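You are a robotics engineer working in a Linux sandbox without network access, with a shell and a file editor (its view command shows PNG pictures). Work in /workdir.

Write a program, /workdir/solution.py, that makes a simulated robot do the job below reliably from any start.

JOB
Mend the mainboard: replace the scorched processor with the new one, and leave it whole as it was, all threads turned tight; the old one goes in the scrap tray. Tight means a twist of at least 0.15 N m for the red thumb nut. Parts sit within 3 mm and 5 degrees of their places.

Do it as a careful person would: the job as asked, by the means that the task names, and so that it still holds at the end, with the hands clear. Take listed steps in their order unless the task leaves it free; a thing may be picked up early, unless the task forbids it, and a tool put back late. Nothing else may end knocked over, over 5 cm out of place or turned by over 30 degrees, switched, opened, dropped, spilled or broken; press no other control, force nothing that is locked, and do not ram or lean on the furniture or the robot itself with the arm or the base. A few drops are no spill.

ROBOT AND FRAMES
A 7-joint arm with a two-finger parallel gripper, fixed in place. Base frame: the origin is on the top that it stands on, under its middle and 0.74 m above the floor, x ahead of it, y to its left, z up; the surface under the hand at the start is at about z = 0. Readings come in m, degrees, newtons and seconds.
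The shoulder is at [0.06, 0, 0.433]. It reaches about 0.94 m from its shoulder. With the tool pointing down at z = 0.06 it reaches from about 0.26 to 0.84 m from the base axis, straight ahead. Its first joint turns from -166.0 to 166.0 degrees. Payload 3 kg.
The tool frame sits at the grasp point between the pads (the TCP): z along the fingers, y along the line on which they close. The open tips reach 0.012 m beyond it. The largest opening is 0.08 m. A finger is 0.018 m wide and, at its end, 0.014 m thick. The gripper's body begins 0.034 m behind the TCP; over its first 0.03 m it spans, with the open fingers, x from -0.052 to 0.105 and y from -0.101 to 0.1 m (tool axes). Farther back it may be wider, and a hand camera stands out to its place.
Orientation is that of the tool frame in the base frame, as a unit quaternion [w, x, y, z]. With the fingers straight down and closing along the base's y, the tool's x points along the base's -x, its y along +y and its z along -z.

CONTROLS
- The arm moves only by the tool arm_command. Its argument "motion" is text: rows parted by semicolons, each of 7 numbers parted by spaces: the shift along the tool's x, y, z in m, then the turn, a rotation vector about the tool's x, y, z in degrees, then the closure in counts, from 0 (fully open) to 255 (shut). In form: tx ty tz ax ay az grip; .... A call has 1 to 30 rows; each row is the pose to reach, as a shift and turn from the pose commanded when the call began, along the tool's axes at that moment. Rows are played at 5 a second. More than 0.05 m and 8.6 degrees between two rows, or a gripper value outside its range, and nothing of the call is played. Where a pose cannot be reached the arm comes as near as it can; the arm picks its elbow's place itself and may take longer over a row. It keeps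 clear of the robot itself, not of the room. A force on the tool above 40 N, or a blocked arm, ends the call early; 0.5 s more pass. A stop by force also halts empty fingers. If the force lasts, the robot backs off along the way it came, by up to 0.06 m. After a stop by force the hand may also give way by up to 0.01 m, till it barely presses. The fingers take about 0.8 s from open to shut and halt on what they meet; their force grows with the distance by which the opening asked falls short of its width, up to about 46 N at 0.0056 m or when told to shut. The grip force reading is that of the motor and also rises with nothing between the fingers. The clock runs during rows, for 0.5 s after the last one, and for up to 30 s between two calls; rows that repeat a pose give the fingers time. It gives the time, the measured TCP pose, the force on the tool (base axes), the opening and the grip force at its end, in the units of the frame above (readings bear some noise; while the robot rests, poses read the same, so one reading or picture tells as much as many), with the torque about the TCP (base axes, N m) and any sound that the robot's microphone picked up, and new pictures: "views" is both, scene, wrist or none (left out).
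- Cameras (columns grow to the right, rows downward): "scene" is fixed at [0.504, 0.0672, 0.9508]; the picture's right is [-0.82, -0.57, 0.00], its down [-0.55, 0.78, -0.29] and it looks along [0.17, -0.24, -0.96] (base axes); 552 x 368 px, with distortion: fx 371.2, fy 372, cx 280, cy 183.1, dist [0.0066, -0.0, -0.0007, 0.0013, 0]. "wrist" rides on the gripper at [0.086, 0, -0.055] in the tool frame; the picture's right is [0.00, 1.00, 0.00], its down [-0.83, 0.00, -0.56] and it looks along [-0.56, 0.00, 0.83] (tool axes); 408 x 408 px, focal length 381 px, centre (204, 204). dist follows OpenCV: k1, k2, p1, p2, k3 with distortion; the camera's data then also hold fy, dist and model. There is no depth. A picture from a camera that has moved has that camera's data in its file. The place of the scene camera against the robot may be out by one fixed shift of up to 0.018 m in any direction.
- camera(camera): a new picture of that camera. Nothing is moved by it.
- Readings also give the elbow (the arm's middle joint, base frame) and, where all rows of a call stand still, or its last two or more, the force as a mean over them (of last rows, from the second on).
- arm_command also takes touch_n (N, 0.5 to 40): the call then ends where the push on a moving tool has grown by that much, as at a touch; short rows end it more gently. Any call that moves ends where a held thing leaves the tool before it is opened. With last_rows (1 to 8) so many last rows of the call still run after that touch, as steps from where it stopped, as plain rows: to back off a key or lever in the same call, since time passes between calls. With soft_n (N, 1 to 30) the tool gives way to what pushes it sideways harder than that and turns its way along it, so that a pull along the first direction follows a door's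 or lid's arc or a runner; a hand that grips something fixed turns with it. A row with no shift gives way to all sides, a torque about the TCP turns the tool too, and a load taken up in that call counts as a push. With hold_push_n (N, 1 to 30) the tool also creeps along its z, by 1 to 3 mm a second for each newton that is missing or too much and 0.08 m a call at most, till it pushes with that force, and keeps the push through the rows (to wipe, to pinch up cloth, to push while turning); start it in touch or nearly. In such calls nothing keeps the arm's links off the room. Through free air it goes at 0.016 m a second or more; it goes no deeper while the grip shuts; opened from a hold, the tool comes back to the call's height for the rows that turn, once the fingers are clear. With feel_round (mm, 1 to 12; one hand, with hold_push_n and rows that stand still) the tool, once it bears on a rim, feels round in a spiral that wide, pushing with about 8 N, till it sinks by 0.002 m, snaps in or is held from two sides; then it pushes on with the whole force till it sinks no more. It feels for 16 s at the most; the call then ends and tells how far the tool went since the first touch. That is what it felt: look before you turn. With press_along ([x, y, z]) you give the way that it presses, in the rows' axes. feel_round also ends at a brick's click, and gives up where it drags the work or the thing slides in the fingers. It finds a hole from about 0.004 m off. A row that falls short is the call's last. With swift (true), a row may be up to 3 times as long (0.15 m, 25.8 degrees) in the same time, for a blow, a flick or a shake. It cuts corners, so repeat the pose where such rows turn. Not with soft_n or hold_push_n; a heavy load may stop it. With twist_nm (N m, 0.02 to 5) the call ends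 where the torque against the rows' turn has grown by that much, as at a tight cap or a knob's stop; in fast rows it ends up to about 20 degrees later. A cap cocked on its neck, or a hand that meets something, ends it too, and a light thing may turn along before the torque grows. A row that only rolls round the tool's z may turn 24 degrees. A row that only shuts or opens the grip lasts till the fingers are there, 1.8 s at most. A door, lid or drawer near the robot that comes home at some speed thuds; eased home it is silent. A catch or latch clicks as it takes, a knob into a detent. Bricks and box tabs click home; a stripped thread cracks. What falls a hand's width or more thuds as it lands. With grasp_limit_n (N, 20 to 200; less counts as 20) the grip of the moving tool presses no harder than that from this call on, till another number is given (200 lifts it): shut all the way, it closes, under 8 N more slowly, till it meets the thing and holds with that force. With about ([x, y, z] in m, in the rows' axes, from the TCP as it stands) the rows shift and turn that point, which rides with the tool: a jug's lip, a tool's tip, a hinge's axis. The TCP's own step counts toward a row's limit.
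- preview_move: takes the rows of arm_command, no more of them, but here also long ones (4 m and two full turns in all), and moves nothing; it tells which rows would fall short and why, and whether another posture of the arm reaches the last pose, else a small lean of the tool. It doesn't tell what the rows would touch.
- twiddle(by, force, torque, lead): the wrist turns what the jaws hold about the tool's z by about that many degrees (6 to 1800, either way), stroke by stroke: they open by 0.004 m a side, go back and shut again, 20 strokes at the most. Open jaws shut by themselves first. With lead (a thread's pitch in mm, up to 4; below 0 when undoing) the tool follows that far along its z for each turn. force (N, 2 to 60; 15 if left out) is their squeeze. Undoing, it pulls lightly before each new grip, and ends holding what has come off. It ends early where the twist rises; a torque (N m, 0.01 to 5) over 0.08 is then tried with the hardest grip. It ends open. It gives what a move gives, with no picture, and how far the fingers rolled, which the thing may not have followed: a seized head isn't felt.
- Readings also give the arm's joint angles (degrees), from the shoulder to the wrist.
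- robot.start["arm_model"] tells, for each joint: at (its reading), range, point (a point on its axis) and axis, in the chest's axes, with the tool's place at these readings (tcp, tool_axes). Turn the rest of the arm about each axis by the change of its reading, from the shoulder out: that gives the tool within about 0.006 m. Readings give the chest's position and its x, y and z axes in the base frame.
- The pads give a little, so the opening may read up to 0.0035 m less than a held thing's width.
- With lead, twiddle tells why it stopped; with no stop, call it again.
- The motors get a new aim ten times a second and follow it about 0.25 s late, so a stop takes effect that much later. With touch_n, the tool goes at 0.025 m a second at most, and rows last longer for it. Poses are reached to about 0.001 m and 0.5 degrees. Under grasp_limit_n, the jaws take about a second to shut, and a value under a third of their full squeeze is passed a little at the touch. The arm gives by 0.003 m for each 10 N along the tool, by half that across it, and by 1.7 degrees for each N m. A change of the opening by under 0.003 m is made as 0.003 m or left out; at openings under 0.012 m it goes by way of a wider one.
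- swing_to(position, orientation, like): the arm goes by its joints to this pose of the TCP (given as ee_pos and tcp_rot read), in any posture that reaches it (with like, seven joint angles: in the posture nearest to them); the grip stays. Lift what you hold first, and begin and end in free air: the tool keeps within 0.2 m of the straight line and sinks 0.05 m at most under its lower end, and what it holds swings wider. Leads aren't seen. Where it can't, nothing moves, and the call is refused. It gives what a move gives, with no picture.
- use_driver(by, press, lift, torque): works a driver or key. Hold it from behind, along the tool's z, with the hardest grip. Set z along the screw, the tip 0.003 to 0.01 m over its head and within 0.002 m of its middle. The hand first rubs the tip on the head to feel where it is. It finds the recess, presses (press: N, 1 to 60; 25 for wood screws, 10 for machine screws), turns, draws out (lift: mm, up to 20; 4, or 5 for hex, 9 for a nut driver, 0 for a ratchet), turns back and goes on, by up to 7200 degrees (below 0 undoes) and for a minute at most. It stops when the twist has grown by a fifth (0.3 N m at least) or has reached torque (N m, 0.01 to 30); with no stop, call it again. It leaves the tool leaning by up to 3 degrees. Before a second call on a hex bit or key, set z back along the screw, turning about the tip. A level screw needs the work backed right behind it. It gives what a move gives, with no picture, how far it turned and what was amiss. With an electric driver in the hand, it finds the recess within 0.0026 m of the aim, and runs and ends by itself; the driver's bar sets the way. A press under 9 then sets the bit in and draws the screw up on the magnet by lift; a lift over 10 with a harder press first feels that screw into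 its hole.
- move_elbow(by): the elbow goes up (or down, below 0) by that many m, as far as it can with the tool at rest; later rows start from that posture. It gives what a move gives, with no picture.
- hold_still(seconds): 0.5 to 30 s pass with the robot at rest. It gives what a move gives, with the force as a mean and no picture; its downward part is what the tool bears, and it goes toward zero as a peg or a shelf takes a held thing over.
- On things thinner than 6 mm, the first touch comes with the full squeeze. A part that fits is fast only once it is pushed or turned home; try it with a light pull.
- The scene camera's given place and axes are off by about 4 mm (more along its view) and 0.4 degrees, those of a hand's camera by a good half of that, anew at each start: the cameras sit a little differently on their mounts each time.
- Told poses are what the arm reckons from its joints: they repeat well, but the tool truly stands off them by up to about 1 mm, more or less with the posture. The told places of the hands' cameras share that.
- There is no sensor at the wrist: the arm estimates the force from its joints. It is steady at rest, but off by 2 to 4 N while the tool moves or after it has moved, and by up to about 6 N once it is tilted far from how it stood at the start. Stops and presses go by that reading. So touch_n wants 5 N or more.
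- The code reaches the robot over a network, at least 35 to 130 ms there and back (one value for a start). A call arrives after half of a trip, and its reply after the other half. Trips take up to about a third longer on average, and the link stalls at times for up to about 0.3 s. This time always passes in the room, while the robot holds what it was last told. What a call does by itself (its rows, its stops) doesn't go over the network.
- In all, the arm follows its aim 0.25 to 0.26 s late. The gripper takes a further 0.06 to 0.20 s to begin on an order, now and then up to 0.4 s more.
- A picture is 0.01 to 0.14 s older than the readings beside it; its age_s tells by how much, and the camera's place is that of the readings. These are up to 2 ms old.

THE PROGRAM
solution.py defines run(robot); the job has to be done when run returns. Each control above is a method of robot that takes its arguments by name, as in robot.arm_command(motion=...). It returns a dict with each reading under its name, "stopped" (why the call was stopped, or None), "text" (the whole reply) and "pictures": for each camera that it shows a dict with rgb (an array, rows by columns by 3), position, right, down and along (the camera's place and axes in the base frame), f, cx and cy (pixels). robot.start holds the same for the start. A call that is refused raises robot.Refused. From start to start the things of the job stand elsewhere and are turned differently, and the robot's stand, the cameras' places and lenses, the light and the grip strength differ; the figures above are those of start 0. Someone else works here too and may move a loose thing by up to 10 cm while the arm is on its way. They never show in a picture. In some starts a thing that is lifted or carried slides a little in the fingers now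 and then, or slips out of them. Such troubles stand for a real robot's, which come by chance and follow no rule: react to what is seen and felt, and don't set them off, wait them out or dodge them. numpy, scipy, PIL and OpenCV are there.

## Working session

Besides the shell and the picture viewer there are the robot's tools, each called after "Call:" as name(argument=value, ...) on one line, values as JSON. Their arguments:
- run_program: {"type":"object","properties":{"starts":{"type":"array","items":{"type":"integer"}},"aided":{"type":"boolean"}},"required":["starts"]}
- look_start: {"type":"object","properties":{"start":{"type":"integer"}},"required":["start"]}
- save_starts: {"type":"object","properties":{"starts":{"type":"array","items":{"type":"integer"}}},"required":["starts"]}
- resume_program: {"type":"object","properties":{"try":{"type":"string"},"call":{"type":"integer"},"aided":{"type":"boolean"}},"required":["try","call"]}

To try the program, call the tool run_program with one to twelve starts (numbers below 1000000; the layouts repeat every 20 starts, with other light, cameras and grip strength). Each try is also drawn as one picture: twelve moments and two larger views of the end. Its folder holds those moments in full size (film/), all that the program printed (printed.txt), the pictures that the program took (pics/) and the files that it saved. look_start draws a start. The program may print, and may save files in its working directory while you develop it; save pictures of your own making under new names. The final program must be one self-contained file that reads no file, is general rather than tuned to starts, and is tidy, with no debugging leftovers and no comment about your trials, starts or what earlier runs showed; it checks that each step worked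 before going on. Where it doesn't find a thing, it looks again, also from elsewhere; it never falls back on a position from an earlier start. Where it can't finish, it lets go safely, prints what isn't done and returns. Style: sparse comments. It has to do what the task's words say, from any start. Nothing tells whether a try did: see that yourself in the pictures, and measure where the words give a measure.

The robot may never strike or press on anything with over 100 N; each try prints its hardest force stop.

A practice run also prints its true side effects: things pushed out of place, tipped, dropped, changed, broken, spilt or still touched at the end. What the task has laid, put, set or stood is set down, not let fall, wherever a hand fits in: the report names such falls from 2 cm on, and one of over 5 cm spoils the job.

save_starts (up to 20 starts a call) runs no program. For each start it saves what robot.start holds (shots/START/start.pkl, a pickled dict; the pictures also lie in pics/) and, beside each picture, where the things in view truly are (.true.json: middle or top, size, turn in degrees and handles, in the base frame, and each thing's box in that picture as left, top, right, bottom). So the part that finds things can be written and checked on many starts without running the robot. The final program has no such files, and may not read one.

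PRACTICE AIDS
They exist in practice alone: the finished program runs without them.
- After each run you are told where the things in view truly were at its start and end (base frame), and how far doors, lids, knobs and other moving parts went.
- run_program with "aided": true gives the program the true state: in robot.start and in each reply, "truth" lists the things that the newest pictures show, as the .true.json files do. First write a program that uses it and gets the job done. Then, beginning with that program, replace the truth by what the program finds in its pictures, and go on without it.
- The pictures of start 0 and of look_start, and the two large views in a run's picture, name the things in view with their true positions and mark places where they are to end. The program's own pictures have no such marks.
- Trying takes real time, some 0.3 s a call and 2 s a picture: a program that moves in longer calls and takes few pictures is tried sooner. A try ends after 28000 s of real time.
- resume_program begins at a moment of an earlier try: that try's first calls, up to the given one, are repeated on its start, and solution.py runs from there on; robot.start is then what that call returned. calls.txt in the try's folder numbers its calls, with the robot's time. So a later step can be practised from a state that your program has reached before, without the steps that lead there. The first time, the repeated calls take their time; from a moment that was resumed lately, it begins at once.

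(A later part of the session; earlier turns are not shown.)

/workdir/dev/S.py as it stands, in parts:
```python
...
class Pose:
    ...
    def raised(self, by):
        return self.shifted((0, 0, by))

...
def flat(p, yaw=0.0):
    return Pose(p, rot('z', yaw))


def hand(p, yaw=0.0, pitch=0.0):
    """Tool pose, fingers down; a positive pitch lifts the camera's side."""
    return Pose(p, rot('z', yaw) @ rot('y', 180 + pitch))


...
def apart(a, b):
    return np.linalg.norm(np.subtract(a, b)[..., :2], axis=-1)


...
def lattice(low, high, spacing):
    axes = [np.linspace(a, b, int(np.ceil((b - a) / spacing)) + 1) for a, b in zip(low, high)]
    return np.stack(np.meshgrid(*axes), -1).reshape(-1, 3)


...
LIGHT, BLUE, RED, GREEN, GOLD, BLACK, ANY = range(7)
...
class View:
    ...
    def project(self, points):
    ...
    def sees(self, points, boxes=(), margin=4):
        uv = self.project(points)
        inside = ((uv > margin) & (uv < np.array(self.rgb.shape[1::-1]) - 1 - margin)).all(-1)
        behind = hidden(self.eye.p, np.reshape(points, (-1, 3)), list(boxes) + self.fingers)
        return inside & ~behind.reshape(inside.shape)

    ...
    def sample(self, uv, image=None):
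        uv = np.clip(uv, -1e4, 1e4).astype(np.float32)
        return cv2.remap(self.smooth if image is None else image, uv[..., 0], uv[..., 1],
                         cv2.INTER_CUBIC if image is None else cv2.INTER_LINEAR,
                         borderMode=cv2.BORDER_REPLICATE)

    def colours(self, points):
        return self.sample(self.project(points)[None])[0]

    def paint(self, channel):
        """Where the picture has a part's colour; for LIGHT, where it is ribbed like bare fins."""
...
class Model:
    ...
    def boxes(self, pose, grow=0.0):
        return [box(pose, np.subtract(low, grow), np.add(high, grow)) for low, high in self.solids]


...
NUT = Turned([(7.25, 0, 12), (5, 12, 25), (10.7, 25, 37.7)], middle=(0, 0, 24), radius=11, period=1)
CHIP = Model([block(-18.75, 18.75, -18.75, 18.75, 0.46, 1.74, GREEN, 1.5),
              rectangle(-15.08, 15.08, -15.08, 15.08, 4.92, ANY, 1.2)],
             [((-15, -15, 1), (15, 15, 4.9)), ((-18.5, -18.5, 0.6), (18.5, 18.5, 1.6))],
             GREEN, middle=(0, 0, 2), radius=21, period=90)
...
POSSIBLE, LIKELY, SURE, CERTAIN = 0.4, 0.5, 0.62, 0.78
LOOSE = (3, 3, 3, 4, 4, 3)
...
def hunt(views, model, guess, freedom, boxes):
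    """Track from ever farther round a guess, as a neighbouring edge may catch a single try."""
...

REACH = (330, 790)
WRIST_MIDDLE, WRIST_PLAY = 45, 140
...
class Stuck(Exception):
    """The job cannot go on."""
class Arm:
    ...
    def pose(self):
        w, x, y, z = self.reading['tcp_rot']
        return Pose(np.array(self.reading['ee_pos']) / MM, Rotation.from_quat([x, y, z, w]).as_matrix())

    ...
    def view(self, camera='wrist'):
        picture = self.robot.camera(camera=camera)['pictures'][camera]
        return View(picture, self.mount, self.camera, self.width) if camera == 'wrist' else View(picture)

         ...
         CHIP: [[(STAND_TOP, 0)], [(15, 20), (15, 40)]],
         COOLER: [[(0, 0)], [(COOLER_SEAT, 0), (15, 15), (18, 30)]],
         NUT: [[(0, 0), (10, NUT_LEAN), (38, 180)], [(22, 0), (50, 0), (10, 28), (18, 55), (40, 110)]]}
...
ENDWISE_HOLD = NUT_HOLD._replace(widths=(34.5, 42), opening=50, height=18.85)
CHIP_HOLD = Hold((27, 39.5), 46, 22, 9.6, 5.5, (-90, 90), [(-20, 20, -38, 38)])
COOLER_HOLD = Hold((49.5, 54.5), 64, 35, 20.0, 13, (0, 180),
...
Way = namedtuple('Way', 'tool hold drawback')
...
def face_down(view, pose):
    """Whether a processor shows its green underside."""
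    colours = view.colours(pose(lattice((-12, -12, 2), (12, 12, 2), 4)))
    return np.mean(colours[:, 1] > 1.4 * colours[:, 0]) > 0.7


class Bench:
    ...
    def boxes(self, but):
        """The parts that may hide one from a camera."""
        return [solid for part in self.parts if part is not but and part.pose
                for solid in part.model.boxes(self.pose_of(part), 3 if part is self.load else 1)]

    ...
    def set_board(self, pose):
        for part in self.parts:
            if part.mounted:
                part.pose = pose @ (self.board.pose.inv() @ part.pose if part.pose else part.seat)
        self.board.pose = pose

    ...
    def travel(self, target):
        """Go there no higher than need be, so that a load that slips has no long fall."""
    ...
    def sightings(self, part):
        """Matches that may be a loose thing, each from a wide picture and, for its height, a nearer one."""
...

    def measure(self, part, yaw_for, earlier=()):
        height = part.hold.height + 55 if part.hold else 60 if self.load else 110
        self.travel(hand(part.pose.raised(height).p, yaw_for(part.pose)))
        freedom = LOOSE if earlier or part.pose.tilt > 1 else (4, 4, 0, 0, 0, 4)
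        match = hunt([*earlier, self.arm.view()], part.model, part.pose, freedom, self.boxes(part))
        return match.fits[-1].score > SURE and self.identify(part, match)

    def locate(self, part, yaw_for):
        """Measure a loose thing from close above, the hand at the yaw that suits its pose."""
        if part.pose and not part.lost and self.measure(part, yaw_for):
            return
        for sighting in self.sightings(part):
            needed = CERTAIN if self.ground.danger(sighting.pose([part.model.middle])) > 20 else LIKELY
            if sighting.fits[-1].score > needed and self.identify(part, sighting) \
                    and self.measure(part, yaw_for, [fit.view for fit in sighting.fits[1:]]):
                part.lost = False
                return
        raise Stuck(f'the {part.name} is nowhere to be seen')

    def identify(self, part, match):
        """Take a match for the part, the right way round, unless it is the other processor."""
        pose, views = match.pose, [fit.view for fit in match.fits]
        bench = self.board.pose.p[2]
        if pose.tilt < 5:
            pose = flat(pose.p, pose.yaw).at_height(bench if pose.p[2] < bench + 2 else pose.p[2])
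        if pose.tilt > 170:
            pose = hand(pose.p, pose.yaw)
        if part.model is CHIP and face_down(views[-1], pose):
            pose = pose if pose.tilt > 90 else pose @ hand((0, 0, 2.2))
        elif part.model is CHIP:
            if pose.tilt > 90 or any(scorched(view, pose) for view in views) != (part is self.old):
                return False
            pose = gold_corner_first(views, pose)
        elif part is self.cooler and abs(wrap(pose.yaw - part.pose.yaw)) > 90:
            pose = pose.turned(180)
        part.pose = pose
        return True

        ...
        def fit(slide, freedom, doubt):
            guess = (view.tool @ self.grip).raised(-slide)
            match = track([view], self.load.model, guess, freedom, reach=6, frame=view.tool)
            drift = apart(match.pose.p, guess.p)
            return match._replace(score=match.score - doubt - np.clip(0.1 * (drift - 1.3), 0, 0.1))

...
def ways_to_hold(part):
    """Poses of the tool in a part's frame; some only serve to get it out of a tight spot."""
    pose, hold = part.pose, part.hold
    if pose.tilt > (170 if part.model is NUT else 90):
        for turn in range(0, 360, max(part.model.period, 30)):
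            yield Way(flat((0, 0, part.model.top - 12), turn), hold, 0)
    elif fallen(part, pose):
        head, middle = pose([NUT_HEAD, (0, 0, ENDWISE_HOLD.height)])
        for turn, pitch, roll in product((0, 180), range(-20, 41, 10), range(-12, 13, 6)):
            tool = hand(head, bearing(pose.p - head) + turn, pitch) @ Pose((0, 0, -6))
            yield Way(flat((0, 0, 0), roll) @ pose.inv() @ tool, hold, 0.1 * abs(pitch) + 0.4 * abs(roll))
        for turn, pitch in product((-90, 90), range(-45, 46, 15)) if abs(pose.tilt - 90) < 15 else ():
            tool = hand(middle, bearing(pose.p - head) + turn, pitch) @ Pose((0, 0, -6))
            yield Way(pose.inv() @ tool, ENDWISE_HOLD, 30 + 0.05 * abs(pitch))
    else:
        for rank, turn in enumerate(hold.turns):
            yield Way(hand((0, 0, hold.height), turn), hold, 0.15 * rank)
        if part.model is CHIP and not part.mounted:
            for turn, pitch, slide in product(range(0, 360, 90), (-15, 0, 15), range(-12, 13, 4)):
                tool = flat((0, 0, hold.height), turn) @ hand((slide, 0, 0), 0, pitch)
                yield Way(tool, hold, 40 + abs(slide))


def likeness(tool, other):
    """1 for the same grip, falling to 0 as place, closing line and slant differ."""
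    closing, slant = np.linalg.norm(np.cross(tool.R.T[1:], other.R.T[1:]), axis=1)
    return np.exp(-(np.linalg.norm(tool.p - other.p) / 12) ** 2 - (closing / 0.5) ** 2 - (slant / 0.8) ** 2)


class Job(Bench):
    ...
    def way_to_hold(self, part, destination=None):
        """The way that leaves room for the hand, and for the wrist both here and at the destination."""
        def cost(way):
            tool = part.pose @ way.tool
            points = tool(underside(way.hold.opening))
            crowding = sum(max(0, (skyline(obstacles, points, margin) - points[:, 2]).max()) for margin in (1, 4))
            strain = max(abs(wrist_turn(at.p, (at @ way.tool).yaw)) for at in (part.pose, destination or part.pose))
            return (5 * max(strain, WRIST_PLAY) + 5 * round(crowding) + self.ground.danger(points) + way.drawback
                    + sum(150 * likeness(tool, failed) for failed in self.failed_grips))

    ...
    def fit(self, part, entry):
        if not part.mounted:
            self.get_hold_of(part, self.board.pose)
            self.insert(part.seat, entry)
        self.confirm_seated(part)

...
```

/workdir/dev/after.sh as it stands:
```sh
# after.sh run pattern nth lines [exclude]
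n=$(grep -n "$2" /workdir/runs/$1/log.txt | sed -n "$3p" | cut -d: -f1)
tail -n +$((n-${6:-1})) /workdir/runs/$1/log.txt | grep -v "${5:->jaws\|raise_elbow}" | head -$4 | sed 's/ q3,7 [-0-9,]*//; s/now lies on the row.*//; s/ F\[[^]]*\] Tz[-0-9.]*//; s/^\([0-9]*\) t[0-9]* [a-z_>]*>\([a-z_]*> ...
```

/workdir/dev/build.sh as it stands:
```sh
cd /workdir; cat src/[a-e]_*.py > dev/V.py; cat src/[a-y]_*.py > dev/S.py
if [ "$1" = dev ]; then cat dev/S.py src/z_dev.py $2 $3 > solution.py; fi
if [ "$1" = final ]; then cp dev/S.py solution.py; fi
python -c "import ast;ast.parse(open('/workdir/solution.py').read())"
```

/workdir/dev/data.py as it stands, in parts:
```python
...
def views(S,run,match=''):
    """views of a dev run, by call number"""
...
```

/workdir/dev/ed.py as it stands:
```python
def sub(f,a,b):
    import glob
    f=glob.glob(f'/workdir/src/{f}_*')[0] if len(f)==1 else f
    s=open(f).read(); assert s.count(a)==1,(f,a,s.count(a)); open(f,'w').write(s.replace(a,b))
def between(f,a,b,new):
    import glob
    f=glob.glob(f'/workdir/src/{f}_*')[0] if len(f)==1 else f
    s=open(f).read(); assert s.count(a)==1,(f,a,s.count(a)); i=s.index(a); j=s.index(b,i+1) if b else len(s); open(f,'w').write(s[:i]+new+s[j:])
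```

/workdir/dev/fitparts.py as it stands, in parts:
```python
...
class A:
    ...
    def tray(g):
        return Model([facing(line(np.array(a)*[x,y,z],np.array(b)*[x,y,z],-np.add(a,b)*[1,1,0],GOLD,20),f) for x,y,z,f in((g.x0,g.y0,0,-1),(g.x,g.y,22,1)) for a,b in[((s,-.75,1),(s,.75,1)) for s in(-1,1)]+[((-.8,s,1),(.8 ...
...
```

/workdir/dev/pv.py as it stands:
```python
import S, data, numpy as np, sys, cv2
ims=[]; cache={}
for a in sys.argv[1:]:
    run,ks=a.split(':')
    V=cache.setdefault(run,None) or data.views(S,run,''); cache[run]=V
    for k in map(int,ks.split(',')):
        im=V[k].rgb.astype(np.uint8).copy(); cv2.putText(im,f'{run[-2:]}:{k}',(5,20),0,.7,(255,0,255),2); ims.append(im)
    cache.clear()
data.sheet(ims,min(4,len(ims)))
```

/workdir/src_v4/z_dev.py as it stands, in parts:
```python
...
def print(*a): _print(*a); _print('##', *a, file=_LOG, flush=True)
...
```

```bash
cd /workdir; X='>jaws\|raise_elbow\|\*.*/2[35] first\|fit search\|PIC'; sh dev/after.sh 018_start71 'Mishap: a pose' 1 10 "$X" 8; echo; sh dev/after.sh 018_start69 'needs a new' 1 26 "$X\|feel\|rise" 22; cd dev; python pv.py 018_start61:264 018_start88:251,255 018_start70:160 2>&1 | tail -1; grep PIC ../runs/018_start70/log.txt | tail -3;  grep PIC ../runs/018_start61/log.txt | tail -2
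```

```text
206 gaze>travel [ 766. -140.6 310.1] y-80.8 tl0.3 w36.3/0.1 
 fit cross_bearing NUT 0.95/109 [ 798.6 -316.58 6.94] y108.22 tl81.8 *0/1 first 0.95
 fit cross_bearing NUT 0.95/109 [ 798.6 -316.58 6.94] y108.22 tl81.8 *0/1 first 0.95
208 measure>travel [ 793. -287.4 130.4] y76.1 tl0.3 w36.3/0.0 
209 measure>travel [ 795.9 -306.6 107. ] y97.5 tl0.1 w36.3/0.0 out of reach, approached as far as the arm can: row 3 (row 3: the arm is stretched; short by 0.004 m and 2.
## Mishap: a pose was out of reach
210 gaze>travel [ 723. -287.1 189.2] y-21.9 tl0.2 w36.3/0.0 
212 gaze>travel [ 767.3 -139.2 311.8] y-82.0 tl0.2 w36.3/0.1 
 fit cross_bearing NUT 0.95/107 [ 798.1 -315.71 7.36] y108.00 tl81.6 *0/1 first 0.95
 fit cross_bearing NUT 0.95/107 [ 798.1 -315.71 7.36] y108.00 tl81.6 *0/2 first 0.95

 fit cross_bearing CHIP 0.91/192 [ 641.47 -246.49 23.52] y26.01 tl5.8 *0/1 first 0.91
 fit cross_bearing CHIP 0.91/192 [ 641.47 -246.49 23.52] y-153.99 tl5.8 *0/3 first 0.91
261 measure>travel [ 642. -246.8 88.1] y26.1 tl0.2 w45.8/0.0 
 fit measure CHIP 0.88/192 [ 641.16 -245.83 24.12] y25.97 tl6.0 *0/1 first 0.88
263 close_on>travel [ 659.2 -239.4 84.3] y26.2 tl9.8 w45.8/0.1 
267 take>grasp {'grasp_limit_n': 22} [ 652.4 -242.4 37. ] y25.7 tl9.4 w36.7/19.5 
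269 set_down>travel [ 649.7 -122.2 54.8] y89.4 tl14.7 w36.7/20.3 
 T processor [ 649. -137. 45.] -91.0 0 [0.043, 0.048]
 fit watch_load CHIP 0.94/166 [ 649.99 -135.78 42.9 ] y88.97 tl0.1 *0/1 first 0.94
271 park>set_down [ 649.8 -122.5 54.7] y90.6 tl14.5 w36.7/19.6 
## Mishap: the new processor needs a new grip
277 measure>travel [ 649.6 -135. 64.8] y90.1 tl0.3 w46.5/0.1 
 T processor [ 649. -137. 3.] -90.0 0 [0.0, 0.005]
 fit measure CHIP 0.90/192 [ 651.09 -136.03 0.19] y89.71 tl0.0 *0/1 first 0.90
279 pick>close_on [ 650.1 -136.3 59.8] y89.7 tl0.2 w46.5/0.1 
284 take>grasp {'grasp_limit_n': 22} [ 651.2 -136.2 12.7] y89.7 tl0.2 w36.4/19.7 
286 set_down>travel [ 583.9 -325.7 54.7] y-66.7 tl0.2 w36.4/19.6 
287 set_down>travel [ 574.1 -353.6 55.1] y-90.2 tl0.4 w36.4/19.8 
 T processor [ 573. -353. 45.] 89.0 0 [0.043, 0.048]
 fit watch_load CHIP 0.96/133 [ 574.86 -353.03 42.93] y-90.51 tl0.4 *0/1 first 0.96
289 park>set_down [ 574.2 -353.5 54.9] y-90.4 tl0.4 w36.4/19.9 
## Mishap: the new processor needs a new grip
294 measure>travel [ 574.5 -354.2 64.6] y-90.1 tl0.3 w46.5/0.1 
 T processor [ 573. -353. 3.] 90.0 0 [0.0, 0.005]
 fit measure CHIP 0.85/192 [ 575.17 -353.07 0.19] y-90.29 tl0.0 *0/1 first 0.85
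296 close_on>travel [ 574.9 -349. 59.9] y-90.1 tl0.3 w46.5/0.0 
KeyError: 160
153 PIC wrist remove_nut>get_hold_of>pick>locate>measure>view
159 PIC wrist remove_nut>get_hold_of>pick>locate>measure>view
165 PIC wrist remove_nut>get_hold_of>pick>locate>measure>view
316 PIC wrist remove_cooler>get_hold_of>pick>locate>measure>view
323 PIC wrist remove_cooler>get_hold_of>pick>locate>measure>view
```

```bash
cd /workdir/dev; python pv.py 018_start61:316 018_start88:251,255 018_start70:159
```

```text
(no output)
```

View /workdir/pics/m.png

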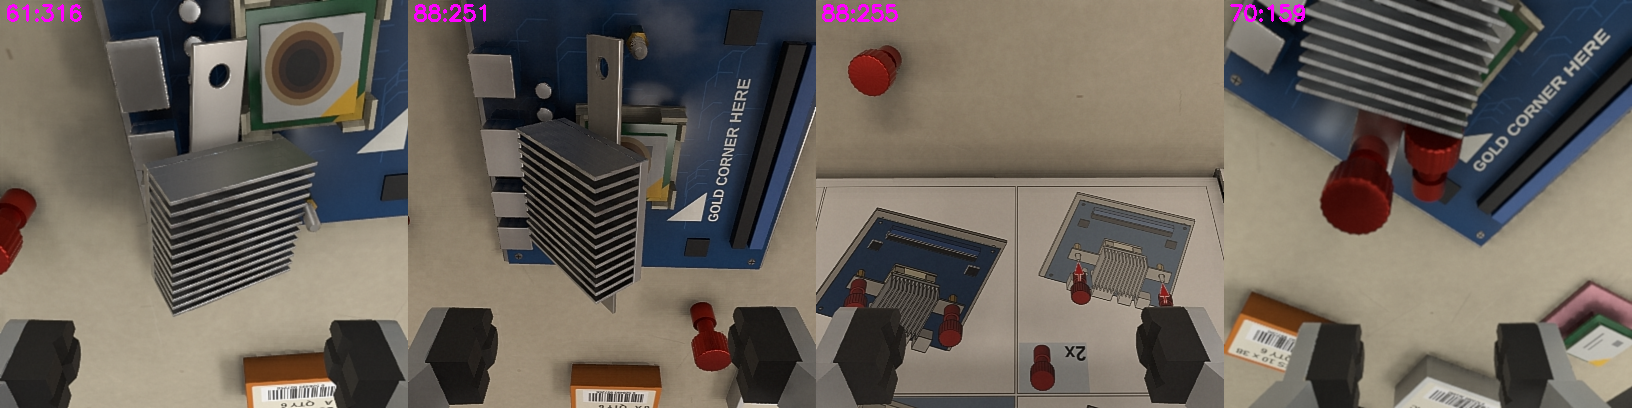

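```bash
cd /workdir/dev; grep -B1 "fit measure CHIP.*tl17" ../runs/018_start66/log.txt | grep PIC | head -3; python - <<'E'
import S, data, numpy as np, re
from S import *
np.set_printoptions(precision=2,suppress=True,linewidth=200)
V=data.views(S,'018_start66','measure|sightings')
P=hand((522.86,-79.99,9.8),84.46)
for k,v in list(V.items())[-14:]:
    if v.sees(P.p[None])[0]:
        c=v.colours(P(lattice((-12,-12,2),(12,12,2),4))); print(k,v.name[-30:],np.median(c,0),np.mean(c[:,1]>1.4*c[:,0]), v.sample(v.project(P(lattice((-12,-12,2),(12,12,2),4)))[None],v.paint(GREEN)).mean())
E
```

```text
257 PIC wrist scrap_old>in_tray>locate>measure>view
277 PIC wrist scrap_old>in_tray>locate>measure>view
288 PIC wrist scrap_old>in_tray>locate>measure>view
285 ocate>sightings>gaze>gaze>view [ 64.19 118.92  85.01] 1.0 1.0
288 ld>in_tray>locate>measure>view [107.89 138.86 122.42] 0.0 1.0
290 sightings>wide_views>gaze>view [ 83.98 130.46 102.56] 1.0 1.0
293 ocate>sightings>gaze>gaze>view [ 68.13 111.93  85.81] 1.0 1.0
295 ocate>sightings>gaze>gaze>view [ 70.35 112.64  87.57] 1.0 1.0
298 sightings>wide_views>gaze>view [ 80.92 123.31  97.72] 1.0 1.0
301 ocate>sightings>gaze>gaze>view [ 65.48 123.41  87.33] 1.0 1.0
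303 ocate>sightings>gaze>gaze>view [ 62.31 117.18  83.31] 1.0 1.0
306 ld>in_tray>locate>measure>view [102.88 132.83 117.88] 0.0 1.0
308 sightings>wide_views>gaze>view [ 80.28 122.78  97.33] 1.0 1.0
310 ocate>sightings>gaze>gaze>view [ 62.16 116.16  82.96] 1.0 1.0
312 ocate>sightings>gaze>gaze>view [ 60.18 112.25  80.13] 1.0 1.0
315 ld>in_tray>locate>measure>view [ 88.69 113.73 100.89] 0.0 1.0
```

```bash
cd /workdir/dev; cat > t31.py <<'E'
import S, data, numpy as np, glob, os
from S import *
res={0:[],1:[]}
for d in sorted(glob.glob('/workdir/runs/01[5678]_*')):
    run=os.path.basename(d)
    try: V=data.views(S,run,'measure|sightings')
    except Exception as e: continue
    for k,v in V.items():
        for t in v.truth or []:
            if 'processor' in t['name'] and 'centre' in t and t['centre'][2]<.02 and t['tilt'] in (0,180):
                c=np.array(t['centre'])*1e3
                if not v.sees(c[None],margin=90)[0]: continue
                col=np.median(v.colours(flat(c,t['yaw'])(lattice((-12,-12,2),(12,12,2),4))),0)
                res[t['tilt']>90].append(2*col[1]/(col[0]+col[2]))
for s in res: print(s,len(res[s]),np.percentile(res[s],[0,1,50,99,100]))
E
timeout 550 python t31.py
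```

```text
0 418 [0.97 0.99 1.02 1.12 1.15]
1 48 [1.2  1.2  1.54 1.66 1.67]
```

```bash
cd /workdir/dev; cat > e39.py <<'E'
from ed import *
sub('b','''    def colours(self, points):
        return self.sample(self.project(points)[None])[0]''','''    def colours(self, points, image=None):
        return self.sample(self.project(points)[None], image)[0]''')
sub('h','''    colours = view.colours(pose(lattice((-12, -12, 2), (12, 12, 2), 4)))
    return np.mean(colours[:, 1] > 1.4 * colours[:, 0]) > 0.7''','''    return view.colours(pose(lattice((-12, -12, 2), (12, 12, 2), 4)), view.paint(GREEN)).mean() > 0.75''')
between('h','    def measure(self','    def identify','''    def measure(self, part, yaw_for, earlier=()):
        height = part.hold.height + 55 if part.hold else 60 if self.load else 110
        inward = min(1, (FARTHEST - 15) / apart(part.pose.p, 0))
        self.travel(hand(part.pose.raised(height).p * (inward, inward, 1), yaw_for(part.pose)))
        freedom = LOOSE if earlier or part.pose.tilt > 1 else (4, 4, 0, 0, 0, 4)
        match = hunt([*earlier, self.arm.view()], part.model, part.pose, freedom, self.boxes(part))
        return match.fits[-1].score > SURE and self.identify(part, match)

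    def locate(self, part, yaw_for):
        """Measure a loose thing from close above, the hand at the yaw that suits its pose."""
        if part.pose and not part.lost and self.measure(part, yaw_for):
            return
        last_known, part.lost = part.pose, True
        try:
            for sighting in self.sightings(part):
                needed = CERTAIN if self.ground.danger(sighting.pose(part.model.hull)) > 30 else LIKELY
                if sighting.fits[-1].score > needed and self.identify(part, sighting) \\
                        and self.measure(part, yaw_for, [fit.view for fit in sighting.fits[1:]]):
                    last_known, part.lost = part.pose, False
                    return
        finally:
            part.pose = last_known
        raise Stuck(f'the {part.name} is nowhere to be seen')

''')
sub('h','(15, 15), (18, 30)]]','(15, 15), (18, 30)], [(30, 55)]]')
sub('f','REACH = (330, 790)','REACH, FARTHEST = (330, 790), 835')
between('i','''        if part.model is CHIP and not part.mounted:''','def likeness','''        if part.model is not NUT and not part.mounted:
            for turn, pitch, slide in product(range(0, 360, 90), range(-15, 46, 15), range(-16, 17, 4)):
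                tool = flat((0, 0, hold.height), turn) @ hand((slide, 0, 0), 0, pitch)
                yield Way(tool, hold, 40 + abs(slide) + 0.3 * abs(pitch))


''')
sub('i','''            return (5 * max(strain, WRIST_PLAY) + 5 * round(crowding) + self.ground.danger(points) + way.drawback
                    + sum(150 * likeness(tool, failed) for failed in self.failed_grips))''','''            stretch = apart(tool((0, 0, -260)), 0)
            return (5 * (max(strain, WRIST_PLAY) + max(stretch, FARTHEST) + round(crowding)) + way.drawback
                    + self.ground.danger(points) + sum(150 * likeness(tool, failed) for failed in self.failed_grips))''')
sub('h','[(-20, 20, -38, 38)])','[(-20, 20, -44, 44), (-44, 44, -20, 20)])')
E
python e39.py; sh build.sh; sed -i 's/col=np.median.*/col=0/; s/append(2\*col.*/append(v.colours(flat(c,t["yaw"])(lattice((-12,-12,2),(12,12,2),4)),v.paint(GREEN)).mean())/' t31.py; timeout 550 python t31.py
python - <<'E'
import S,time,numpy as np
from S import *
class A: width=40
j=Job(A()); 
for p in j.parts: p.mounted=p is not j.new
j.set_board(flat((600,-250,0)))
class G:
    def danger(s,p): return 0
j.ground=G(); j.new.pose=flat((695,-85,15)); j.tray.pose=flat((500,-90,0))
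t=time.time(); w=j.way_to_hold(j.new); print(time.time()-t,w.tool.yaw)
E
```

```text
0 418 [0.   0.   0.   0.07 0.11]
1 48 [1. 1. 1. 1. 1.]
1.1418468952178955 -89.99999999999999
```

```bash
cd /workdir; sh dev/build.sh dev; cp -r src src_v5; wc -l dev/S.py
```

```text
1506 dev/S.py
```

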